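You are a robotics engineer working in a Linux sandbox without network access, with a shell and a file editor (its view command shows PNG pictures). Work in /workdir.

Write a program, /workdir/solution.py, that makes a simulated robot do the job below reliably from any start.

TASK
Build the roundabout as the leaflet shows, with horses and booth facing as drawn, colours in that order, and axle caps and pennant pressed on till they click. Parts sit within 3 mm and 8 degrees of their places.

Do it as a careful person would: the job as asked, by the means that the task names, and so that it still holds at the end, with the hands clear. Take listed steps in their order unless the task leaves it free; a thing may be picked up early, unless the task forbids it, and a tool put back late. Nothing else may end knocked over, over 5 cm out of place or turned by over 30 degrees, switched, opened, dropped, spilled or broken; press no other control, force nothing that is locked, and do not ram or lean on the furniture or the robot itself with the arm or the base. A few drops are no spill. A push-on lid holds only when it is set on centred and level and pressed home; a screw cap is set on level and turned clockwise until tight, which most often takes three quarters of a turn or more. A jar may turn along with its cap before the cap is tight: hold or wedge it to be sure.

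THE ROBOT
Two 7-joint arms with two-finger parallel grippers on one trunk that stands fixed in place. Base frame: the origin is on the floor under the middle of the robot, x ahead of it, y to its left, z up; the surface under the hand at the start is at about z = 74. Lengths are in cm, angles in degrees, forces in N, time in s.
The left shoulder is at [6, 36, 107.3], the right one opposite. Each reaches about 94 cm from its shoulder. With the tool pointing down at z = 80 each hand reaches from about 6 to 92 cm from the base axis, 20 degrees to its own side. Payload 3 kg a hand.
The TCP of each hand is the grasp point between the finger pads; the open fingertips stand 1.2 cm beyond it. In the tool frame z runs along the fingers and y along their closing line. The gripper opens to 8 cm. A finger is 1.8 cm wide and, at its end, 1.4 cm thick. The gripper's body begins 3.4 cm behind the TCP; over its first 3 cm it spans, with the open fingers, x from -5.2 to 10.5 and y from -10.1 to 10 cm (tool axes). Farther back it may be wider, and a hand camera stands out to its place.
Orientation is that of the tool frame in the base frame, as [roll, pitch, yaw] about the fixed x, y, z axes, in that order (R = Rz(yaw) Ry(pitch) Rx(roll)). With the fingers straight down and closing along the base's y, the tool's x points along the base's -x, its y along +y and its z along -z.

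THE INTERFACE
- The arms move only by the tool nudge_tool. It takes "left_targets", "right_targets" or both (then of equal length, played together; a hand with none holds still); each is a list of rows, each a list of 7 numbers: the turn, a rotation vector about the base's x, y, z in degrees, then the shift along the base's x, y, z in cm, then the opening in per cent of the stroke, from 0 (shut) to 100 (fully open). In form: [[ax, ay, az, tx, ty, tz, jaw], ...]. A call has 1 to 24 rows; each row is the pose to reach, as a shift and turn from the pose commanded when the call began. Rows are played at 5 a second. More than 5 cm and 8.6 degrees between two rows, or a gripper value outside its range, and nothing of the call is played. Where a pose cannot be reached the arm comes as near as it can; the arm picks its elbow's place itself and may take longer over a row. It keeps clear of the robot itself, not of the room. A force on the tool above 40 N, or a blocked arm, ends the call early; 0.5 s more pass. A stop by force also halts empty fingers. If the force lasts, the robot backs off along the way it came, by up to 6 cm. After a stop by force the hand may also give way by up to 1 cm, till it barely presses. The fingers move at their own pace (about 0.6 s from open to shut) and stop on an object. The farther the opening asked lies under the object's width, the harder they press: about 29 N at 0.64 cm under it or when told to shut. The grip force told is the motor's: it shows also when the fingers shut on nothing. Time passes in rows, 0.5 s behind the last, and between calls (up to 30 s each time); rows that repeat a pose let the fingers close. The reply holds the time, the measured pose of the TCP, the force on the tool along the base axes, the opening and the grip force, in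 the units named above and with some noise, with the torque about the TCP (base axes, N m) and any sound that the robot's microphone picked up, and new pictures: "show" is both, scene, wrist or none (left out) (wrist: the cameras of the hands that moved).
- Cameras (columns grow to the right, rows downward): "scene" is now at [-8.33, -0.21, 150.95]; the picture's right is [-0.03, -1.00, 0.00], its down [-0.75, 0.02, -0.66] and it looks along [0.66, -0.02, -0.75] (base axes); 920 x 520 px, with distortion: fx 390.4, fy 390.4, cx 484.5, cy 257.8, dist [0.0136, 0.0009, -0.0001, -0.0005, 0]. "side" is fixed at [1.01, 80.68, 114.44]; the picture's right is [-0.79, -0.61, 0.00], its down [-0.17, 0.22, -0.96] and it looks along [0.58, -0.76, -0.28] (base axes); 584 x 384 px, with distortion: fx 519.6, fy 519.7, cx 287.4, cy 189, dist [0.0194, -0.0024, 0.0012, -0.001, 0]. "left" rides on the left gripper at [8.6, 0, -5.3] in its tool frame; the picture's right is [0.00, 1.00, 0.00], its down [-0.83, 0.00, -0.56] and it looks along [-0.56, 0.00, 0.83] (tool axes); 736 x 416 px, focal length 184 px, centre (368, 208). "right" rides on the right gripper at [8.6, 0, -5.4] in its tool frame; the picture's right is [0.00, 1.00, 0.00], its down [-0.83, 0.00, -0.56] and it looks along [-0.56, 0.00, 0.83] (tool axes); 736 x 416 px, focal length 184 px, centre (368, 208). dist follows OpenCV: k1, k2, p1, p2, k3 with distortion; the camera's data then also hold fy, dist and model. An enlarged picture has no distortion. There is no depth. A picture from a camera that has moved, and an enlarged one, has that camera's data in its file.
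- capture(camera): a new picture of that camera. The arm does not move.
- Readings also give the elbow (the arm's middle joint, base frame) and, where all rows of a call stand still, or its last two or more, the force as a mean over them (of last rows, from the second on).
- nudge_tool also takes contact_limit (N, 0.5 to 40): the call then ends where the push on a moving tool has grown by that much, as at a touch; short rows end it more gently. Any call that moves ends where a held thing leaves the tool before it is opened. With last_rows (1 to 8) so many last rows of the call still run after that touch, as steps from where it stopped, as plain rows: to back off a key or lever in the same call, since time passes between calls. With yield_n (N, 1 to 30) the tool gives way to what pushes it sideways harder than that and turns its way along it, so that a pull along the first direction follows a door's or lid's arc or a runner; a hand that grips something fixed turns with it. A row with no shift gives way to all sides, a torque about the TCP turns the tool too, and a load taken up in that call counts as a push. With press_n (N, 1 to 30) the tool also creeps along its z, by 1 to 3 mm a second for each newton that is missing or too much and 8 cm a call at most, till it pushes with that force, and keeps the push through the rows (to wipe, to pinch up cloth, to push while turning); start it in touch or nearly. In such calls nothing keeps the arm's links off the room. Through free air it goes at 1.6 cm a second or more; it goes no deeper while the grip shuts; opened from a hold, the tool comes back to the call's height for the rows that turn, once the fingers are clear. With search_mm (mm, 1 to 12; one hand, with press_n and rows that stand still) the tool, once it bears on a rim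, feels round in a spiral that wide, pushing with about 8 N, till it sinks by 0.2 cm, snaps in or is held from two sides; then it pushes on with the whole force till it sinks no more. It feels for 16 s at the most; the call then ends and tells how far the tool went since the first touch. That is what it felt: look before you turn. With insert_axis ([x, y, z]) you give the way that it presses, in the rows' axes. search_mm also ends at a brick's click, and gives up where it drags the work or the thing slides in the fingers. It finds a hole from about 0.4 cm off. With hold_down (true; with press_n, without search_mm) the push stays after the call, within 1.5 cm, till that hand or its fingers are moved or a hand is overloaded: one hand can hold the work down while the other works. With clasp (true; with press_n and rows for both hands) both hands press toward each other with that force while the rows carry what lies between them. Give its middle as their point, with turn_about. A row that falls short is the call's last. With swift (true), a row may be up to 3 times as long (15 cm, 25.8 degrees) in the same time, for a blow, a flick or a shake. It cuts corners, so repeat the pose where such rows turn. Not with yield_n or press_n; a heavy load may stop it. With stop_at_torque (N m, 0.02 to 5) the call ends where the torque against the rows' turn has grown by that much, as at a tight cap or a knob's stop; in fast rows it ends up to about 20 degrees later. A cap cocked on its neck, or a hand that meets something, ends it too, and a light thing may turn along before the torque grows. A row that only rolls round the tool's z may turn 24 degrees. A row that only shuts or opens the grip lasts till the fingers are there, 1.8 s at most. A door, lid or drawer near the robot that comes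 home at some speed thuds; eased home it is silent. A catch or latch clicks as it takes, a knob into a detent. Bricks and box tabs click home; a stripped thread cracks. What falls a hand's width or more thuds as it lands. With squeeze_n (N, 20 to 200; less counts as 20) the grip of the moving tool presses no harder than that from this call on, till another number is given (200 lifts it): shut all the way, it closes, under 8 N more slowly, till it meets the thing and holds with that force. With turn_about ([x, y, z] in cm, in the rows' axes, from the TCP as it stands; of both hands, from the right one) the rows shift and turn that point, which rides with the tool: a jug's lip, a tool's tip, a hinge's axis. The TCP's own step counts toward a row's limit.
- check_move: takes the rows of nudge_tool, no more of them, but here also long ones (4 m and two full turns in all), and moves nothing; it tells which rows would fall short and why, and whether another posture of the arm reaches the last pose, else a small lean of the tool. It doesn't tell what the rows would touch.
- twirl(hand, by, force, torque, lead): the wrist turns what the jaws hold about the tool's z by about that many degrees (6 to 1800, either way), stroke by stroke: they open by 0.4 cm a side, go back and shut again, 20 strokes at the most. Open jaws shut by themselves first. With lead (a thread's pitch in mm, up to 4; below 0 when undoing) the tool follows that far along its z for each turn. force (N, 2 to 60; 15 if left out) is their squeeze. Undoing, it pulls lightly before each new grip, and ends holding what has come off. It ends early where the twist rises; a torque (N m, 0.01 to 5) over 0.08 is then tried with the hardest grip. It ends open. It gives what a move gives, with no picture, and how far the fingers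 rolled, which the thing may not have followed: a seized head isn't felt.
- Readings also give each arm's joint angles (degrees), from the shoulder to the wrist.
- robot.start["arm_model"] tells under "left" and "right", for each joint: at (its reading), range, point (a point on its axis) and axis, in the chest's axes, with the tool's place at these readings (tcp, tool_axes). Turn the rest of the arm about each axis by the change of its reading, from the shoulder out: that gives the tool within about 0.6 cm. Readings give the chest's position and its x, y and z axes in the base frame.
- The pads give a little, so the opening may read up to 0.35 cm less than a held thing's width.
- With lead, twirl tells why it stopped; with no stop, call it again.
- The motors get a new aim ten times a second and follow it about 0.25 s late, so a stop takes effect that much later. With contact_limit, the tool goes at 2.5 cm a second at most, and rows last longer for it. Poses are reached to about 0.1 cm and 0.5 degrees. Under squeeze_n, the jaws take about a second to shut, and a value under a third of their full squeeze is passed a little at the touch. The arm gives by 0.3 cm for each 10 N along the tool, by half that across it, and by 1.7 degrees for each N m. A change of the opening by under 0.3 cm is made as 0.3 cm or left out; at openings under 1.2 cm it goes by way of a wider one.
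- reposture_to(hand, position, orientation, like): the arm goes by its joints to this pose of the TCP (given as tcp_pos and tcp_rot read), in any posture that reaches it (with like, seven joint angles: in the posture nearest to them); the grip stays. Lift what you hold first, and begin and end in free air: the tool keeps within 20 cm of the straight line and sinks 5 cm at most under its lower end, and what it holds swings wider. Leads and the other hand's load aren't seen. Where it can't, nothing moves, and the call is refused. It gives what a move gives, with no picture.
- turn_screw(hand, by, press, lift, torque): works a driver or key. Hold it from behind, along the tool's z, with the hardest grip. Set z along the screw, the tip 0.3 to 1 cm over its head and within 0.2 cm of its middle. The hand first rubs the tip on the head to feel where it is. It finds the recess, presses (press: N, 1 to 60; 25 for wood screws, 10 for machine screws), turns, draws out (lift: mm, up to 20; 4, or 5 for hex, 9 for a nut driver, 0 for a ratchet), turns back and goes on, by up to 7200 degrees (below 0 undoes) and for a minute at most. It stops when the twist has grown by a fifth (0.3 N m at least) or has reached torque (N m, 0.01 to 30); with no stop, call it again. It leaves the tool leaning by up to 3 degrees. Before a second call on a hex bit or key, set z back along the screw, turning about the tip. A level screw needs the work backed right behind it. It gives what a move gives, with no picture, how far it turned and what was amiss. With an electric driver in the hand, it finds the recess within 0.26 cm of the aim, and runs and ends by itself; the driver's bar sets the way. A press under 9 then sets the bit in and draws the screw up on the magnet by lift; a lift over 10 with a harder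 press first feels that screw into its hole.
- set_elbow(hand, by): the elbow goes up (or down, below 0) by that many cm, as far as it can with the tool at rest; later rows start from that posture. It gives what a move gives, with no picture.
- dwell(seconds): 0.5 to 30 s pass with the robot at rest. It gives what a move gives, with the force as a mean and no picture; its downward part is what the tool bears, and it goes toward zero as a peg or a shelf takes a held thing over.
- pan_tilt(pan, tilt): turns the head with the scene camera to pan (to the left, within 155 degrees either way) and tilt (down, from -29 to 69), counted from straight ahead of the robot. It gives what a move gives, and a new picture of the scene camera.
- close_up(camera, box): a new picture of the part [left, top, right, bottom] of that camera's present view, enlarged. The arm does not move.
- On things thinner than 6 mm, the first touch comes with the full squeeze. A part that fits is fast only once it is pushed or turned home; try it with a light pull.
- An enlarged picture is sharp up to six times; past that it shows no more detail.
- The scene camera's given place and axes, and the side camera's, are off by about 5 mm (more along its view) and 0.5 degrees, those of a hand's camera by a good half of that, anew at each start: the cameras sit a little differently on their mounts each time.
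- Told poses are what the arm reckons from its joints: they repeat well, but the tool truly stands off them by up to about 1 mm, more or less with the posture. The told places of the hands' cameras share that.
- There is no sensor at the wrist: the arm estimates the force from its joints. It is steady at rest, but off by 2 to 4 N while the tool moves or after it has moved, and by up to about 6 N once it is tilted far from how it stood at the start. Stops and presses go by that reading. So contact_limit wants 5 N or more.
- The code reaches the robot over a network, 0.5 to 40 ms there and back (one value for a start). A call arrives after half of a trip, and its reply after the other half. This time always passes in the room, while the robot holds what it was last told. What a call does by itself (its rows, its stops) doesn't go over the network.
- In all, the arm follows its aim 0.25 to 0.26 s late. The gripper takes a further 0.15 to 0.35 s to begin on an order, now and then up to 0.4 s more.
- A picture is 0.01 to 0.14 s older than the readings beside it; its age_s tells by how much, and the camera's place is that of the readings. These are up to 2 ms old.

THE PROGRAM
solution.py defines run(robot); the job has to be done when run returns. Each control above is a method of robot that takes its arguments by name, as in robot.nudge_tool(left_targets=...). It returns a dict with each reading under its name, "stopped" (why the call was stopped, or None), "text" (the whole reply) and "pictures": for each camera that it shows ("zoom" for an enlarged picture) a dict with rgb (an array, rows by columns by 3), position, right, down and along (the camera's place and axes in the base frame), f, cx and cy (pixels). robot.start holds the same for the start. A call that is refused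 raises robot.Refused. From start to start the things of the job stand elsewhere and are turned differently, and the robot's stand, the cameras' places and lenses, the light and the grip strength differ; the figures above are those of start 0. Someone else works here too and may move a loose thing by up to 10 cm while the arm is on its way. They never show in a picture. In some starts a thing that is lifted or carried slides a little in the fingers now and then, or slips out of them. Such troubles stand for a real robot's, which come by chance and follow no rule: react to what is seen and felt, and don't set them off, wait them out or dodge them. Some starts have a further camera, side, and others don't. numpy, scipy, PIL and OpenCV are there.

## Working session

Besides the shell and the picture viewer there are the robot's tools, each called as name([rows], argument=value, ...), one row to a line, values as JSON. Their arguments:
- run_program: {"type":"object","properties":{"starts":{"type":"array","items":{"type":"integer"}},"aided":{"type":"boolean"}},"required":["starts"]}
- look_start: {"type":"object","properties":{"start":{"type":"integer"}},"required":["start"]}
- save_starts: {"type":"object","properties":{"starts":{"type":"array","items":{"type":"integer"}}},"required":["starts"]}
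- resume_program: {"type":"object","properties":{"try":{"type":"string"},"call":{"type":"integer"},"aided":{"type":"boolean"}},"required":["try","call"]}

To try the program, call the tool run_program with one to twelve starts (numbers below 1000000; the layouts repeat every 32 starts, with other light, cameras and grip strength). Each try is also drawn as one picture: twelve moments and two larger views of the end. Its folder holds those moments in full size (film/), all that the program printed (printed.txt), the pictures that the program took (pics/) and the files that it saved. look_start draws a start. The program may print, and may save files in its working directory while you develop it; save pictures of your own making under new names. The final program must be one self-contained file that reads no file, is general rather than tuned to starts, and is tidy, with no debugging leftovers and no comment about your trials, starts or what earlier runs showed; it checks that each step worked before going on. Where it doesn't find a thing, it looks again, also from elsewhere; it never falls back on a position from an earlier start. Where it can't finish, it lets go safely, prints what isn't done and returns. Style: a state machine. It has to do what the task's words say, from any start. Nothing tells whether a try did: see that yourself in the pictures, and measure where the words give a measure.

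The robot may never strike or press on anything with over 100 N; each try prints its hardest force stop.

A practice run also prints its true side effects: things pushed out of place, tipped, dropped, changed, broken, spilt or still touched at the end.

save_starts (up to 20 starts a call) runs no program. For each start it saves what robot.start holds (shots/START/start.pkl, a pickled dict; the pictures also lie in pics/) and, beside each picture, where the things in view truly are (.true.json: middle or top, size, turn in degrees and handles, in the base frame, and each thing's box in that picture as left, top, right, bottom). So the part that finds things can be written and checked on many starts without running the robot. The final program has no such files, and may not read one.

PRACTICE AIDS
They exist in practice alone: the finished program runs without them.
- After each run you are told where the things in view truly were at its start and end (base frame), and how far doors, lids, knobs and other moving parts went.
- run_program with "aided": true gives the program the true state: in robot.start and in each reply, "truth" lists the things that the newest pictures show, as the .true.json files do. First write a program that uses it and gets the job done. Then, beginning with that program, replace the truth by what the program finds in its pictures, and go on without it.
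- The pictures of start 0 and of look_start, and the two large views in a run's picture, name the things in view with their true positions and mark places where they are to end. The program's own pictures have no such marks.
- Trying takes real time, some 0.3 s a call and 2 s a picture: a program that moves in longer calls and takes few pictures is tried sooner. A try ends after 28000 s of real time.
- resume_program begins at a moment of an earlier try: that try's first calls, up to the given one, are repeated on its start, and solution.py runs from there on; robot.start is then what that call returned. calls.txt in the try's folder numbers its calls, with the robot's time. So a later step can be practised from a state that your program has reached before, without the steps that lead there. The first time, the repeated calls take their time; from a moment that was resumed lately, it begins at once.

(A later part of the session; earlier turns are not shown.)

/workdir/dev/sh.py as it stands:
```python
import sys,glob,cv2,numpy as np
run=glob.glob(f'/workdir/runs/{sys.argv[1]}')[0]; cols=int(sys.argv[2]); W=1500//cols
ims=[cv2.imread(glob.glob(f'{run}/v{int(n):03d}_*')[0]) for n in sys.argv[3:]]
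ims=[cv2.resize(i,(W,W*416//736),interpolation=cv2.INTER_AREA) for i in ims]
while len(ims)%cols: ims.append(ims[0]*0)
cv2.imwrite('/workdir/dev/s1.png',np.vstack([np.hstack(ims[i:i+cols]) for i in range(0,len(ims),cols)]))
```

run_program(starts=[25,28,29,30,31], aided=true)

```text
start 25: the program ran to its end; ended at 943 s after 595 calls; force stops 0; side effects: none; picture: runs/030_start25/film.png
truly, at the start (base frame, cm): thrust collar middle [77.4, 8.8, 74.4], turned 74.0 degrees; large gear middle [78.3, 17.2, 75.2], turned -99.0 degrees; idler gear middle [48.7, -2.5, 74.5], turned 179.0 degrees; red crank wheel middle [52.7, 4.4, 75.5], turned -179.0 degrees; pay booth middle [67.3, -22.3, 76.1], turned -100.0 degrees; roundabout deck middle [72.0, 31.1, 75.0], turned -72.0 degrees; red horse middle [63.1, 18.3, 75.9], turned -24.0 degrees; teal horse middle [55.9, -8.7, 75.9], turned -121.0 degrees; yellow horse middle [79.1, -2.0, 75.9], turned -99.0 degrees; red horse middle [71.4, -32.6, 75.9], turned -36.0 degrees; teal horse middle [63.4, -11.7, 75.9], turned 128.0 degrees; yellow horse middle [44.7, -13.5, 75.9], turned 120.0 degrees; purple striped drum middle [74.4, -15.3, 75.1], turned 137.0 degrees; red striped drum middle [33.7, -13.7, 75.1], turned 45.0 degrees; striped canopy middle [85.0, -28.0, 75.3], turned 41.0 degrees; axle cap middle [49.8, 15.5, 74.5], turned 78.0 degrees
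truly, at the end (base frame, cm): thrust collar middle [64.7, 8.0, 76.4], turned 12.0 degrees; large gear middle [64.7, 8.0, 78.0], turned 150.0 degrees; idler gear middle [64.7, 2.5, 77.3], turned -90.0 degrees; red crank wheel middle [64.7, -0.6, 78.3], turned -90.0 degrees; pay booth middle [69.1, -0.3, 78.1], turned -90.0 degrees; roundabout deck middle [64.7, 8.0, 80.2], turned 30.0 degrees; red horse middle [60.1, 8.0, 81.3], turned -90.0 degrees; teal horse middle [67.0, 12.1, 81.3], turned 150.0 degrees; yellow horse middle [62.3, 12.0, 81.3], turned -150.0 degrees; red horse middle [69.3, 8.1, 81.3], turned 90.0 degrees; teal horse middle [62.4, 4.0, 81.3], turned -30.0 degrees; yellow horse middle [67.1, 4.1, 81.3], turned 30.0 degrees; purple striped drum middle [64.7, 8.0, 82.3], turned -90.0 degrees; red striped drum middle [64.7, 8.0, 84.5], turned -89.0 degrees; striped canopy middle [64.7, 8.0, 86.9], turned -46.0 degrees; axle cap middle [64.7, 2.5, 78.5], turned -12.0 degrees
The roundabout is built.

start 28: the program ran to its end; ended at 440 s after 247 calls; force stops 0; side effects: none; picture: runs/030_start28/film.png
truly, at the start (base frame, cm): thrust collar middle [58.3, 21.5, 74.4], turned 128.0 degrees; large gear middle [48.0, 27.3, 75.2], turned 89.0 degrees; idler gear middle [60.2, -15.3, 74.5], turned -54.0 degrees; red crank wheel middle [43.4, 3.3, 75.5], turned 160.0 degrees; pay booth middle [51.2, -16.5, 76.1], turned -176.0 degrees; roundabout deck middle [69.7, 26.7, 75.0], turned 14.0 degrees; red horse middle [79.9, -13.0, 75.9], turned 125.0 degrees; teal horse middle [66.5, -6.6, 75.9], turned -21.0 degrees; yellow horse middle [65.1, -26.8, 75.9], turned -100.0 degrees; red horse middle [78.3, -7.2,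 75.9], turned -101.0 degrees; teal horse middle [53.5, 5.3, 75.9], turned -30.0 degrees; yellow horse middle [75.9, 11.9, 75.9], turned -112.0 degrees; purple striped drum middle [74.9, 6.9, 75.1], turned 142.0 degrees; red striped drum middle [73.1, -11.8, 75.1], turned 149.0 degrees; striped canopy middle [87.1, -33.7, 75.3], turned -136.0 degrees; axle cap middle [36.4, -11.7, 74.5], turned 67.0 degrees
truly, at the end (base frame, cm): thrust collar middle [64.7, 8.0, 76.4], turned 114.0 degrees; large gear middle [64.7, 8.0, 78.0], turned -90.0 degrees; idler gear middle [64.7, 2.5, 77.3], turned -90.0 degrees; red crank wheel middle [64.7, -0.6, 78.3], turned -90.0 degrees; pay booth middle [69.1, -0.3, 78.1], turned -89.0 degrees; roundabout deck middle [69.7, 26.7, 75.0], turned 14.0 degrees; red horse middle [79.9, -13.0, 75.9], turned 125.0 degrees; teal horse middle [66.5, -6.6, 75.9], turned -21.0 degrees; yellow horse middle [65.1, -26.8, 75.9], turned -100.0 degrees; red horse middle [78.3, -7.2, 75.9], turned -101.0 degrees; teal horse middle [53.5, 5.3, 75.9], turned -30.0 degrees; yellow horse middle [75.9, 11.9, 75.9], turned -112.0 degrees; purple striped drum middle [74.9, 6.9, 75.1], turned 142.0 degrees; red striped drum middle [73.1, -11.8, 75.1], turned 149.0 degrees; striped canopy middle [87.1, -33.7, 75.3], turned -136.0 degrees; axle cap middle [64.7, 2.5, 78.5], turned -67.0 degrees
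Giving up: no hand can take the axle cap
Not fitted: axle cap, deck, red horse, red horse, yellow horse, yellow horse, teal horse, teal horse, purple drum, red drum, canopy, pennant

start 29: the program ran to its end; ended at 948 s after 614 calls; force stops 0; side effects: none; picture: runs/030_start29/film.png
truly, at the start (base frame, cm): thrust collar middle [79.6, 8.8, 74.4], turned -74.0 degrees; large gear middle [77.7, -4.0, 75.2], turned -22.0 degrees; idler gear middle [46.1, 10.0, 74.5], turned 79.0 degrees; red crank wheel middle [40.0, -33.1, 75.5], turned 136.0 degrees; pay booth middle [49.8, -5.8, 76.1], turned 24.0 degrees; roundabout deck middle [56.0, 18.0, 75.0], turned 0.0 degrees; red horse middle [57.6, -28.2, 75.9], turned 86.0 degrees; teal horse middle [58.5, -17.2, 75.9], turned -160.0 degrees; yellow horse middle [68.1, -17.9, 75.9], turned -95.0 degrees; red horse middle [74.4, -20.2, 75.9], turned 104.0 degrees; teal horse middle [69.2, -39.9, 75.9], turned -159.0 degrees; yellow horse middle [78.9, -22.4, 75.9], turned 30.0 degrees; purple striped drum middle [77.7, -11.9, 75.1], turned 53.0 degrees; red striped drum middle [53.2, -26.0, 75.1], turned 134.0 degrees; striped canopy middle [72.7, -49.4, 75.3], turned -173.0 degrees; axle cap middle [48.8, -16.0, 74.5], turned 94.0 degrees
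truly, at the end (base frame, cm): thrust collar middle [64.7, -2.0, 76.4], turned -74.0 degrees; large gear middle [64.7, -2.0, 78.0], turned -150.0 degrees; idler gear middle [64.7, -7.5, 77.3], turned 180.0 degrees; red crank wheel middle [64.7, -10.6, 78.3], turned -90.0 degrees; pay booth middle [69.1, -10.3, 78.1], turned -90.0 degrees; roundabout deck middle [64.7, -2.0, 80.2], turned -146.0 degrees; red horse middle [60.2, -2.3, 81.3], turned -86.0 degrees; teal horse middle [66.7, 2.1, 81.3], turned 154.0 degrees; yellow horse middle [62.2, 1.8, 81.3], turned -146.0 degrees; red horse middle [69.4, -1.7, 81.3], turned 94.0 degrees; teal horse middle [62.7, -6.2, 81.3], turned -26.0 degrees; yellow horse middle [67.4, -5.8, 81.3], turned 34.0 degrees; purple striped drum middle [64.7, -2.0, 82.3], turned -30.0 degrees; red striped drum middle [64.7, -2.0, 84.5], turned -30.0 degrees; striped canopy middle [64.7, -2.0, 86.9], turned 90.0 degrees; axle cap middle [64.7, -7.5, 78.5], turned 80.0 degrees
The deck slipped out of the fingers.
The roundabout is built.

start 30: the program ran to its end; ended at 1066 s after 693 calls; force stops 0; side effects: none; picture: runs/030_start30/film.png
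truly, at the start (base frame, cm): thrust collar middle [51.7, 21.5, 74.4], turned -9.0 degrees; large gear middle [77.8, 5.2, 75.2], turned -179.0 degrees; idler gear middle [69.2, -14.1, 74.5], turned 141.0 degrees; red crank wheel middle [59.0, 17.0, 75.5], turned -76.0 degrees; pay booth middle [50.3, -6.5, 76.1], turned 75.0 degrees; roundabout deck middle [72.8, 21.5, 75.0], turned -126.0 degrees; red horse middle [81.3, -10.4, 75.9], turned -136.0 degrees; teal horse middle [50.3, -24.2, 75.9], turned 45.0 degrees; yellow horse middle [61.9, -24.0, 75.9], turned -156.0 degrees; red horse middle [80.7, -18.8, 75.9], turned 151.0 degrees; teal horse middle [54.7, -29.7, 75.9], turned 4.0 degrees; yellow horse middle [53.2, -16.6, 75.9], turned 103.0 degrees; purple striped drum middle [75.6, -17.3, 75.1], turned -95.0 degrees; red striped drum middle [56.8, -37.2, 75.1], turned 150.0 degrees; striped canopy middle [85.9, -36.7, 75.3], turned -139.0 degrees; axle cap middle [41.2, -2.9, 74.5], turned 84.0 degrees
truly, at the end (base frame, cm): thrust collar middle [64.7, 3.0, 76.4], turned 140.0 degrees; large gear middle [64.7, 3.0, 78.0], turned -150.0 degrees; idler gear middle [64.7, -2.5, 77.3], turned 0.0 degrees; red crank wheel middle [64.7, -5.6, 78.3], turned -90.0 degrees; pay booth middle [69.1, -5.3, 78.1], turned -90.0 degrees; roundabout deck middle [64.7, 3.0, 80.2], turned 149.0 degrees; red horse middle [60.1, 3.1, 81.3], turned -91.0 degrees; teal horse middle [67.1, 7.0, 81.3], turned 149.0 degrees; yellow horse middle [62.5, 7.0, 81.3], turned -151.0 degrees; red horse middle [69.3, 3.0, 81.3], turned 89.0 degrees; teal horse middle [62.4, -0.9, 81.3], turned -32.0 degrees; yellow horse middle [67.0, -1.0, 81.3], turned 29.0 degrees; purple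 striped drum middle [64.7, 3.0, 82.3], turned -90.0 degrees; red striped drum middle [64.7, 3.0, 84.5], turned 90.0 degrees; striped canopy middle [64.7, 3.0, 86.9], turned 135.0 degrees; axle cap middle [64.7, -2.5, 78.5], turned 23.0 degrees
The large gear slipped out of the fingers.
The idler gear slipped out of the fingers.
The red horse slipped out of the fingers.
The red horse slipped out of the fingers.
The roundabout is built.

start 31: the program ran to its end; ended at 1045 s after 702 calls; force stops 0; side effects: none; picture: runs/030_start31/film.png
truly, at the start (base frame, cm): thrust collar middle [76.8, 33.0, 74.4], turned -160.0 degrees; large gear middle [40.3, 18.8, 75.2], turned -38.0 degrees; idler gear middle [73.8, -25.4, 74.5], turned -108.0 degrees; red crank wheel middle [50.9, 17.7, 75.5], turned 66.0 degrees; pay booth middle [60.1, -7.9, 76.1], turned -104.0 degrees; roundabout deck middle [66.0, 28.9, 75.0], turned 85.0 degrees; red horse middle [78.2, 19.7, 75.9], turned -132.0 degrees; teal horse middle [71.3, -9.4, 75.9], turned -115.0 degrees; yellow horse middle [81.6, -31.9, 75.9], turned -58.0 degrees; red horse middle [62.1, -14.0, 75.9], turned 38.0 degrees; teal horse middle [42.1, 3.9, 75.9], turned -54.0 degrees; yellow horse middle [55.4, -5.5, 75.9], turned -53.0 degrees; purple striped drum middle [77.2, 6.9, 75.1], turned -157.0 degrees; red striped drum middle [56.7, -13.2, 75.1], turned 82.0 degrees; striped canopy middle [67.2, -38.8, 75.3], turned -133.0 degrees; axle cap middle [49.2, -0.8, 74.5], turned -34.0 degrees
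truly, at the end (base frame, cm): thrust collar middle [64.7, 8.0, 76.4], turned 140.0 degrees; large gear middle [64.7, 8.0, 78.0], turned 30.0 degrees; idler gear middle [64.7, 2.5, 77.3], turned 174.0 degrees; red crank wheel middle [64.7, -0.6, 78.3], turned -90.0 degrees; pay booth middle [69.1, -0.2, 78.1], turned -90.0 degrees; roundabout deck middle [64.7, 8.0, 80.2], turned 88.0 degrees; red horse middle [69.3, 8.0, 81.3], turned 88.0 degrees; teal horse middle [62.3, 4.1, 81.3], turned -31.0 degrees; yellow horse middle [66.9, 4.0, 81.3], turned 28.0 degrees; red horse middle [60.1, 8.1, 81.3], turned -92.0 degrees; teal horse middle [67.1, 11.9, 81.3], turned 148.0 degrees; yellow horse middle [62.5, 12.0, 81.3], turned -153.0 degrees; purple striped drum middle [64.7, 8.0, 82.3], turned 150.0 degrees; red striped drum middle [64.7, 8.0, 84.5], turned 31.0 degrees; striped canopy middle [62.5, 15.5, 79.7], turned -155.0 degrees; axle cap middle [64.7, 2.5, 78.5], turned 175.0 degrees
The red horse slipped out of the fingers.
The canopy slipped out of the fingers.
The canopy slipped out of the fingers.
Giving up: the canopy is nowhere to be seen
Not fitted: canopy, pennant
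```

```bash
cd /workdir/dev && python brief.py '030_start28' | cut -c1-220 | tail -30; python brief.py '030_start31' | cut -c1-220 | tail -70
```

```text
== 030_start28
   #1 detect 18/18 [('pennant', 0.66, [60.9, -23.1], 89)]
  [37] rehearse->CHOOSE ['axle cap', 'pennant'] (11.2s)
  [37] choose->CHOOSE (12.0s)
  [37] choose->APPROACH pennant left table c12.5 w1.4 pick [ 61.87 -22.43 75.6 ] y-170 l-46 place [46.56 14.7 75.6 ] y-129 l31 (0.2s)
   #2 relocate pennant 0.78 moved [-0.12 -0.28 0. -0.83 -1.17 -8.74] at [ 62.54 -22.58 74.7 ] yaw -88.7 tilt 90.5
   #5 relocate pennant 0.83 moved [ 0.17 -0.15 -0. 0. 0. -13.65] at [46.27 14.02 74. ] yaw -73.1 tilt 0.0
[61] >> pay booth right seat c0.0 w2.0 pick [ 51.28 -16.49 76.32] y2 l-10 place [69.16 -0.28 78.31] y90 l-10 (0.5s)
  [73] approach->CHOOSE (1.6s)
[200] >> axle cap right seat c1.8 w1.3 pick [ 36.56 -11.72 75.57] y75 l-20 place [64.71 2.48 79.49] y-60 l-20 (1.1s)
  [226] choose->SEARCH (14.9s)
   #39 detect 0/0 []
  [235] choose->SEARCH (14.6s)
   #40 detect 0/0 []
  [245] choose->CHOOSE (14.9s)
  [245] choose->RETREAT (13.4s)
  elbow-wall 14.39 cpu 125.604593058
  snaps 1
   TRUTH call 38: idler gear at [ 73.8 -25.4 74.5] unknown
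   #2 relocate idler gear 0.87 moved [ 0.91 -0.25 -1.1 -174.57 43.32 -0.56] at [ 73.73 -25.33 74. ] yaw 72.1 tilt 0.0 UNFACED
  [47] approach->CHOOSE (1.6s)
  [47] choose->APPROACH idler gear right table c7.1 w1.3 pick [ 73.81 -25.37 75.6 ] y117 l0 place [41. -7. 75.64] y-165 l0 (0.6s)
  [68] choose->APPROACH pennant right table c13.2 w1.4 pick [ 67.39 -22.79 75.63] y28 l31 place [ 45.66 -17.13 75.58] y111 l-46 (0.3s)
[89] >> pay booth right seat c0.0 w2.8 pick [60.04 -7.92 76.32] y-13 l-10 place [69.05 -0.25 78.31] y0 l-10 (0.4s)
  [98] approach->CHOOSE (1.5s)
[98] >> pay booth right seat c0.0 w2.8 pick [60.01 -7.95 76.31] y-14 l-10 place [69.05 -0.25 78.31] y0 l-10 (0.3s)
   TRUTH call 100: pay booth at [65.9 -7. 76.1] unknown
   #14 relocate pay booth 0.24 moved [ 0.86 -0.78 -0. 0. 0. -0.4 ] at [60.91 -8.74 73.99] yaw -104.3 tilt 0.0
  [103] approach->SEARCH (0.8s)
   #15 detect 1/1 [('pay booth', 0.83, [65.9, -7.0], 0)]
[112] >> pay booth right seat c0.0 w2.0 pick [65.86 -7.03 76.31] y58 l-10 place [69.09 -0.3 78.31] y90 l-10 (0.3s)
  [121] approach->CHOOSE (1.6s)
[253] >> axle cap left seat c1.8 w1.3 pick [49.25 -0.74 75.53] y45 l-10 place [64.71 2.57 79.45] y-75 l-10 (1.2s)
   #46 refit axle cap 0.91 moved [ 0.03 -0.1 -0.27 -0.47 -0.21 0.09] at [64.78 2.51 79.07] yaw -120.1 tilt 0.5
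  [271] carry->CARRY (1.5s)
[365] >> red horse right seat c0.5 w1.05 pick [ 62.15 -13.98 76.83] y38 l-38 place [60.07 8.01 82.26] y-90 l-38 (0.4s)
   call 376: stop 3 (right hand): the held thing left the tool; the comma {} [([62.12, -14.08, 78.88], [0.1, 0.3, -0.3])]
  [376] recover->SEARCH (0.0s)
   TRUTH call 377: red horse at [ 62. -14.1 75.9] unknown
   #68 detect 1/1 [('red horse', 0.82, [61.9, -14.2], 0)]
[567] >> canopy right seat c1.1 w1.8 pick [ 67.17 -38.88 77.17] y-43 l-10 place [64.64 8. 88.77] y90 l-10 (0.6s)
   call 578: stop 4 (right hand): the held thing left the tool; the comma {} [([67.11, -38.81, 92.58], [-0.3, 0.7, 0.3])]
  [578] recover->SEARCH (0.0s)
   TRUTH call 579: striped canopy at [ 67.5 -38.6 75.3] unknown
   #111 detect 1/1 [('canopy', 0.87, [67.5, -38.7], 0)]
[587] >> canopy right seat c0.5 w1.8 pick [ 67.47 -38.68 77. ] y47 l0 place [64.64 8.02 88.6 ] y-45 l0 (0.5s)
   #114 refit canopy 0.91 moved [-0.01 -0. -0.21 0.03 0.1 -2.22] at [64.62 8. 89.31] yaw -91.6 tilt 0.3
  [603] carry->CARRY (5.1s)
   call 606: stopped (right hand): the held thing left the tool; the commanded pose {'stopped (right hand)': 'the held thing left the tool; the commanded pose is now the measured one'} []
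  [606] recover->SEARCH (0.0s)
   TRUTH call 607: striped canopy at [62.5 15.5 79.7] unknown
   #116 detect 0/1 []
  [611] choose->SEARCH (0.0s)
   #117 detect 0/1 []
  [615] choose->SEARCH (0.0s)
   #118 detect 0/1 []
  [620] choose->SEARCH (0.0s)
   #119 detect 0/1 []
  [626] choose->SEARCH (0.0s)
   #120 detect 0/1 []
  [630] choose->SEARCH (0.0s)
   #121 detect 0/1 []
  [639] choose->SEARCH (0.0s)
   #122 detect 0/1 []
  [643] choose->SEARCH (0.0s)
   #123 detect 0/1 []
  [649] choose->SEARCH (0.0s)
   #124 detect 0/1 []
  [653] choose->SEARCH (0.0s)
   #125 detect 0/1 []
  [659] choose->SEARCH (0.0s)
   #126 detect 0/1 []
  [665] choose->SEARCH (0.0s)
   #127 detect 0/1 []
  [674] choose->SEARCH (0.0s)
   #128 detect 0/1 []
  [678] choose->SEARCH (0.0s)
   #129 detect 0/1 []
  [684] choose->SEARCH (0.0s)
   #130 detect 0/1 []
  [690] choose->SEARCH (0.0s)
   #131 detect 0/1 []
  [696] choose->SEARCH (0.0s)
   #132 detect 0/1 []
  [700] choose->SEARCH (0.0s)
  [700] search->RETREAT (0.0s)
  elbow-wall 11.909999999999997 cpu 135.66316023
  snaps 2
```

```bash
cd /workdir/dev && cat src/h_plan.py
```

```text
# ---------------------------------------------------------------------------------------------
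# The hand's shape, in the tool frame
# ---------------------------------------------------------------------------------------------

PAD_HALF_WIDTH, FINGERTIP = 0.875, 1.2
SIDE = turn(Z, 90) @ FRONT
FINGER = Mesh(prism([(0, -0.55), (1.17, -2.3), (1.17, -3.65), (2.57, -3.65), (2.57, -2.3), (1.45, -0.3),
                     (1.45, FINGERTIP), (0, FINGERTIP)], -PAD_HALF_WIDTH, PAD_HALF_WIDTH, GREY, SIDE))
HAND = [Mesh(prism([(-3.16, -10.5), (3.16, -10.5), (3.16, -9.5), (1.72, -3.65), (-1.72, -3.65), (-3.16, -9.5)],
                   -10.2, 10.2, GREY, FRONT)),
        Mesh(prism(rectangle(1.65, 1.5, at=(-3.65, 0)), -8.1, -4.3, GREY)),
        Mesh(prism([(3.0, -9.4), (8.4, -7.4), (8.2, -6.6), (2.8, -8.6)], -0.4, 0.4, GREY, FRONT)),
        Mesh(prism(rectangle(1.3, 1.3), -1.3, 1.3, GREY, shift(9.3, 0, -6.4) @ turn(Y, -34)))]
WRIST = Mesh(prism(circle(4.6), -26.0, -10.0, GREY))


def finger_poses(opening):
    return [turn(Z, spin) @ shift(y=opening / 2) for spin in (0, 180)]


@functools.cache
def hand_points(opening, spacing=0.4):
    fingers = [carry(where, FINGER.points(spacing / 2)) for where in finger_poses(opening)]
    return np.concatenate([*fingers, *(mesh.points(spacing) for mesh in HAND), WRIST.points(2.5 * spacing)])


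# ---------------------------------------------------------------------------------------------
# Planning: which hand takes a part, how it holds it and where it lets go
# ---------------------------------------------------------------------------------------------

GAP = 0.35                      # between a part and each opened finger
LOWEST_LEAN, HIGHEST_LEAN = -46.0, 31.0
LEANS = (LOWEST_LEAN, -38.0, -29.0, -20.0, -10.0, 0.0, 10.0, 20.0, HIGHEST_LEAN, 37.0)
INSETS = (0.28, 0.4, 0.55, 0.75)    # how far inside the pads' lower edges a part is pinched
HOVER = 0.5                     # between a part and the tip of its pin while it is lined up
DETOUR_COST = 6.0


@dataclass
class Grips:
    """Ways to hold a part: the tool's pose in the part's frame, the pinch's width and skew, a cost."""
    tools: np.ndarray
    widths: np.ndarray
    skews: np.ndarray
    costs: np.ndarray

    @classmethod
    def of(cls, rows):
        tools, *others = zip(*rows) if rows else [()] * 4
        return cls(np.reshape(tools, (-1, 4, 4)), *map(np.array, others))

    def __getitem__(self, which):
        return Grips(self.tools[which], self.widths[which], self.skews[which], self.costs[which])

    def best(self, count, extra=0.0):
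        """The cheapest ones, if any, after some further costs."""
        costs = self.costs + extra
        order = np.argsort(costs)[:count]
        return replace(self, costs=costs)[order[np.isfinite(costs[order])]]


def span(width, skew):
    """The room that a part takes up between fingers that come down on it askew."""
    return width + np.abs(skew) / 18


def closings(thing, pinch):
    """The directions in which the fingers can close on a pinch."""
    axes = thing.pose[:3, :3]
    if pinch.closing is None and tilt(thing.pose) % 170 < 10:
        return [axes @ (*polar(1, angle), 0) for angle in range(0, 360, 15)]
    closing = unit(np.cross(axes[:, 2], Z)) if pinch.closing is None else axes @ pinch.closing
    return [closing, -closing]


def grips_of(thing):
    found = []
    for pinch in thing.kind.pinches:
        for closing in closings(thing, pinch):
            roll = np.degrees(np.arcsin(np.clip(closing[2], -1, 1)))
            if abs(roll) < 30:
                frame = (inverse(thing.pose) @ shift(*carry(thing.pose, pinch.point))
                         @ turn(Z, heading(closing) - 90) @ turn(X, roll))
                found += [(frame @ hold, pinch.width, pinch.skew, cost + pinch.cost + abs(roll) / 8)
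                          for hold, cost in holds()]
    return Grips.of(found)


@functools.cache
def holds():
    """The tool's poses about a pinched point, each with a cost."""
    return [(hand_pose((0, 0, 0), 0, lean)
             @ shift(-np.clip(0.016 * lean, inset - PAD_HALF_WIDTH, PAD_HALF_WIDTH - inset), 0, inset - FINGERTIP),
             ((lean + 12) / 40) ** 2 + 8 * (0.75 - inset) ** 2)
            for lean in LEANS for inset in INSETS]


def lean_of(tool):
    """How far a tool is leant about its closing line."""
    level = unit(np.cross(tool[:3, 1], Z))
    return np.degrees(np.arctan2(tool[:3, 2] @ level, -tool[2, 2]))


def set_down(mesh, grip, stance):
    """The tool's pose that lays a part on the floor as near to a stance as the hand can lean, and
    the angle that is left for it to settle by. A higher grip leaves the camera more room to lean."""
    wanted = stance @ grip
    lean = np.clip(lean_of(wanted), LOWEST_LEAN, HIGHEST_LEAN + 4.5 * max(wanted[2, 3] - 1.5, 0))
    tool = hand_pose(wanted[:3, 3], hand_yaw(wanted), lean)
    low = carry(tool @ inverse(grip), mesh.vertices)[:, 2].min()
    return shift(z=0.04 - low) @ tool, abs(lean_of(wanted) - lean)


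@dataclass
class Plan:
    arm: Arm
    thing: Thing
    seat: Seat
    grip: np.ndarray        # the tool's pose in the part's frame
    width: float
    skew: float
    frame: np.ndarray       # the pose of its seat, or None if it is only set down on the table
    stance: np.ndarray      # the part's pose when it is let go, in that frame or else the robot's
    cost: float

    @property
    def seated(self):
        return self.frame is not None

    @property
    def pick(self):
        return spun(self.thing.pose, self.skew, self.thing.middle) @ self.grip

    @property
    def place(self):
        return (self.frame if self.seated else np.eye(4)) @ self.stance @ self.grip

    @property
    def over(self):
        """The tool's pose in which the part is lined up before it is lowered."""
        if not self.seated:
            return raised(self.place, 1.5)
        rise = self.seat.entry + HOVER - self.seat.pose[2, 3] - self.stance[2, 3]
        return self.frame @ raised(self.stance, rise) @ self.grip


def strain(arm, tools, skyline):
    """A cost of each pose for an arm that keeps over a skyline; infinite where it can't be taken."""
    kinematics = arm.kinematics
    joints, miss = kinematics.solve(tools)
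    room = np.minimum(joints - kinematics.limits[:, 0], kinematics.limits[:, 1] - joints)
    room[:, 3] = np.minimum(room[:, 3], joints[:, 3] - STRAIGHT_ELBOW)
    clear = ~skyline.touches(kinematics.links(joints)).any(1)
    across = np.maximum(-tools[:, 1, 3] * np.sign(kinematics.shoulder[1]), 0)
    costs = 3 * (np.maximum(1 - room / 30, 0) ** 2).sum(1) + (across / 25) ** 2
    return np.where((miss < 0.3) & (room.min(1) > 5) & clear, costs, np.inf)


class Planner:
    """Weighs the ways to move one part to a seat or, with no seat, out of the way."""

    def __init__(self, site, thing, seat):
        self.site, self.thing, self.seat = site, thing, seat
        loose = [other.item for other in site.loose if other is not thing]
        near = np.maximum(relief(loose, 0.4, 0.3), cv2.dilate(site.clutter, disc(0.6 / CELL)))
        self.tight = np.maximum.reduce([near, relief(site.assembly(), 0.2, 0.12),
                                        np.full(MAP_SHAPE, TABLE_HEIGHT + 0.12, np.float32)])
        self.roomy = cv2.dilate(self.tight, disc(0.4 / CELL))
        self.skyline = site.skyline(thing)

    def weigh(self, arms, tools, widths, fall=0.0, heights=None):
        """For each arm a cost of each pose of the opened hand, and how far each pose has to rise."""
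        shape = tools.shape[:-2]
        tools, widths = tools.reshape(-1, 4, 4), np.broadcast_to(widths, shape).ravel()
        keys = np.column_stack([(tools[:, :3].reshape(-1, 12) + 0.00123).round(2), widths])
        _, first, back = np.unique(keys, axis=0, return_index=True, return_inverse=True)
        tools, widths = tools[first], widths[first]
        rises, cramped = np.zeros((2, len(tools)))
        for width in set(widths):
            which, points = np.flatnonzero(widths == width), hand_points(width + 2 * GAP)
            rises[which] = np.maximum(overhang(self.tight if heights is None else heights, tools[which], points), 0)
            which = which[rises[which] <= fall]
            cramped[which] = overhang(self.roomy, tools[which], points) > rises[which] + 0.01
        clear = np.flatnonzero(rises <= fall)
        tools[:, 2, 3] += rises
        costs = {arm: np.full(len(tools), np.inf) for arm in arms}
        for arm in arms if len(clear) else ():
            costs[arm][clear] = strain(arm, tools[clear], self.skyline) + (2 * rises + cramped)[clear]
        return {arm: cost[back].reshape(shape) for arm, cost in costs.items()}, rises[back].reshape(shape)

    def picks(self, arms):
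        """For each arm the grips with which it can take the part where it lies."""
        thing, grips = self.thing, grips_of(self.thing)
        heights = np.maximum(self.tight, relief([thing.item], 0.12, 0.06))
        turned = {skew: spun(thing.pose, skew, thing.middle) for skew in set(grips.skews)}
        tools = np.reshape([turned[skew] for skew in grips.skews], (-1, 4, 4)) @ grips.tools
        costs, _ = self.weigh(arms, tools, span(grips.widths, grips.skews), heights=heights)
        return {arm: grips.best(2000, costs[arm]) for arm in arms}

    def to_seat(self, arm, grips):
        """The plans that bring the part straight to its seat."""
        seat, frame = self.seat, self.site.where(self.seat)
        stances = np.array([turn(Z, spin) for spin in range(0, 360, seat.kind.period or 15)])
        grips = grips[grips.tools[:, 2, 2] < -0.6]
        costs, rises = self.weigh([arm], frame @ stances @ grips.tools[:, None], grips.widths[:, None], seat.fall)
        return self.plans(arm, grips, frame, np.broadcast_to(stances, (*rises.shape, 4, 4)), rises, costs[arm])

    def settling(self, grips, stance):
        """The best of the grips by which the part can be set down in a stance. What is upside
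        down is turned as far as the hand can."""
        kind = self.thing.kind
        limit = 108 if tilt(self.thing.pose) - tilt(stance) > 135 else kind.stands
        angles = np.array([set_down(kind.mesh, grip, stance)[1] for grip in grips.tools])
        return grips.best(16, np.where(angles > limit, np.inf, angles / 4))

    def to_table(self, arm, grips, stance, onward):
        """The plans that set the part down on a free spot, given the costs onward from each."""
        grips = self.settling(grips, stance)
        if not len(grips.costs) or not len(self.spots):
            return []
        mesh = self.thing.kind.mesh
        tools = self.spots @ np.array([set_down(mesh, grip, stance)[0] for grip in grips.tools])[:, None]
        costs, rises = self.weigh([arm], tools, grips.widths[:, None], fall=0.9)
        stances = tools @ np.linalg.inv(grips.tools)[:, None]
        return self.plans(arm, grips, None, stances, rises, costs[arm] + DETOUR_COST + onward)

    def plans(self, arm, grips, frame, stances, rises, costs):
        costs = costs + grips.costs[:, None]
        best = [np.unravel_index(index, costs.shape) for index in np.argsort(costs, axis=None)[:400]]
        return [Plan(arm, self.thing, self.seat, grips.tools[at[0]], grips.widths[at[0]], grips.skews[at[0]],
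                     frame, raised(stances[at], rises[at]), costs[at]) for at in best if np.isfinite(costs[at])]

    def spots(self):
        """Upright poses on free spots of the table that both arms reach."""
        free = (self.site.clutter > 0) & (self.tight < TABLE_HEIGHT + 0.2)
        room = cv2.distanceTransform(free.astype(np.uint8), cv2.DIST_L2, 5) * CELL - self.thing.kind.mesh.radius
        grid = np.array(list(itertools.product(np.arange(38.0, 66), np.arange(-30.0, 30))))
        room = np.minimum(room[cells(grid)], 7.0)
        chosen = {np.argmax(room - 0.15 * length(grid - ideal)) for ideal in ((48, -14), (48, 0), (48, 14))}
        return np.array([shift(*grid[index], TABLE_HEIGHT) @ turn(Z, spin)
                         for index in sorted(chosen) if room[index] > 2.0 for spin in range(0, 360, 30)])

    def onward(self, stance, useful):
        """From each free spot, the least cost of taking the part by one of each arm's useful grips."""
        best = np.full(len(self.spots), np.inf)
        for arm, grips in useful.items():
            if len(grips.costs) and len(self.spots):
                costs, _ = self.weigh([arm], self.spots[:, None] @ stance @ grips.tools, grips.widths)
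                best = np.minimum(best, (costs[arm] + grips.costs).min(1))
        return best

    def options(self, picks=None):
        """The plans for the grips of each arm, the best first: to the seat, or else onto a free
        spot and upright, or else onto a free spot as the part lies."""
        kind, upright = self.thing.kind, np.eye(4)
        picks = picks or self.picks(self.site.arms)
        if not any(len(grips.costs) for grips in picks.values()):
            return []

        def tabled(stance, useful):
            onward = self.onward(stance, useful) if self.seat else 0.0
            return [plan for arm, grips in picks.items() for plan in self.to_table(arm, grips, stance, onward)]

        plans = [plan for arm, grips in picks.items() if self.seat for plan in self.to_seat(arm, grips)]
        if min((plan.cost for plan in plans), default=np.inf) > DETOUR_COST + 2:
            grips = grips_of(Thing(kind, upright))
            clearance = (hand_points(0.0) @ grips.tools[:, 2, :3].T).min(0) + grips.tools[:, 2, 3]
            grips = grips[(grips.skews == 0) & (clearance > 0.13)]
            seating = {arm: self.to_seat(arm, grips)[:40] for arm in self.site.arms if self.seat}
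            plans += tabled(upright, {arm: Grips.of([(plan.grip, plan.width, 0, plan.cost) for plan in found])
                                      for arm, found in seating.items()})
        if not plans and tilt(self.thing.pose) > 10:
            lying = shift(*-self.thing.middle[:2], 0) @ self.thing.pose
            lying = shift(z=-carry(lying, kind.mesh.vertices)[:, 2].min()) @ lying
            plans = tabled(lying, dict.fromkeys(self.site.arms, self.settling(grips_of(self.thing), upright)))
        return sorted(plans, key=lambda plan: plan.cost)


@dataclass(eq=False)
class Berth:
    """A pose to which the model is to be shifted."""
    pose: np.ndarray


class Site:
    """What is known to be on the table."""

    def __init__(self, arms, base, clutter):
        self.arms, self.base, self.clutter = arms, base, clutter
        self.loose, self.fitted = [], {}

    def where(self, seat):
        if seat.on_deck:
            return self.fitted[DECK_SEAT].pose @ inverse(DECK_SEAT.pose) @ seat.pose
        return self.base @ seat.pose

    def assembly(self):
        return [(BASE, self.base)] + [thing.item for thing in self.fitted.values()]

    def items(self, but=None):
        """The meshes and poses of all that is known, but for one thing."""
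        return [(BASE, self.base)] + [thing.item for thing in (*self.fitted.values(), *self.loose) if thing is not but]

    def skyline(self, but=None):
        return Skyline(np.maximum(relief(self.items(but), 0, 0), self.clutter))

    def swept(self, berth):
        """The map's cells that the base covers on its way to a berth."""
        way = np.linspace(0, difference(self.base, berth), 5)
        return relief([(BASE, nudged(self.base, step)) for step in way], 0.8, 0) > 0

    def lying_in(self, area):
        return [thing for thing in self.loose if area[cells(carry(thing.pose, thing.kind.mesh.vertices))].any()]

    def supposing(self, base, without=()):
        """Another site, with the model at a pose and some of the loose things gone."""
        other = Site(self.arms, self.base, self.clutter)
        other.loose = [thing for thing in self.loose if thing not in without]
        other.fitted = {seat: replace(thing) for seat, thing in self.fitted.items()}
        other.move_base(base)
        return other

    def move_base(self, base):
        for thing in self.fitted.values():
            thing.pose = base @ inverse(self.base) @ thing.pose
        self.base = base

    def move_deck(self, deck):
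        motion = deck @ inverse(self.fitted[DECK_SEAT].pose)
        for seat, thing in self.fitted.items():
            if seat.on_deck or seat is DECK_SEAT:
                thing.pose = motion @ thing.pose

    def blockers(self, thing, seat):
        """One or two neighbours without which a hand could take a thing."""
        near = sorted((other for other in self.loose if other is not thing),
                      key=lambda other: length(other.middle - thing.middle) - other.kind.mesh.radius)[:4]
        groups = [*itertools.combinations(near, 1), *itertools.combinations(near, 2)]
        return next((list(group) for group in groups
                     if Planner(self.supposing(self.base, group), thing, seat).options()), [])

    def shunt(self, thing):
        """The errands that free a thing which the model shuts in: the model aside, the thing out,
        the model back. A canopy, under which the mast can't be held, has to come off first."""
        if CANOPY_SEAT in self.fitted:
            self.loose.append(self.fitted.pop(CANOPY_SEAT))
            return [self.loose[-1], thing]
        choices = []
        for reach, angle in itertools.product((7.0, 10.0), range(0, 360, 45)):
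            berth = shift(*polar(reach, angle)) @ self.base
            area = self.swept(berth) & ~self.swept(self.base)
            others = self.lying_in(area)
            if thing not in others and (np.abs(self.clutter[area] - TABLE_HEIGHT) > 1).mean() < 0.02:
                choices += [(plan.cost + 4 * len(others) + reach / 5, berth)
                            for plan in Planner(self.supposing(berth, others), thing, None).options()[:1]]
        return [Berth(min(choices, key=lambda choice: choice[0])[1]), thing, Berth(self.base)] if choices else []
```

View /workdir/runs/030_start31/film.png

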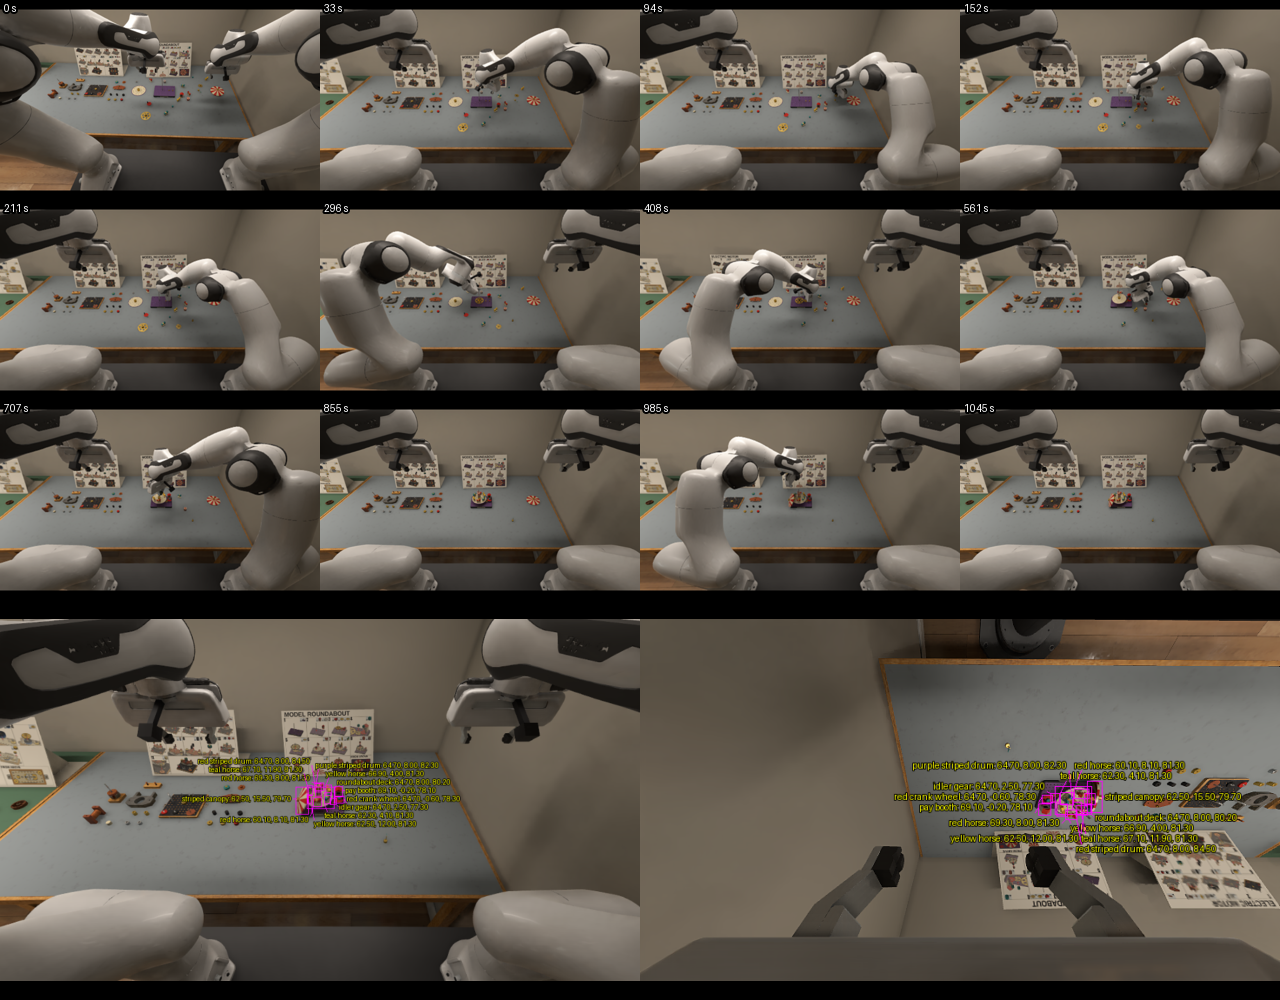

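```bash
cd /workdir/dev && sed -n '/\[587\] >>/,/\[611\]/p' ../runs/030_start31/log.txt | cut -c1-240 | head -60; python sh.py 030_start31 3 114 115 117 118 119 120 2>&1 | tail -2
```

```text
(no output)
```

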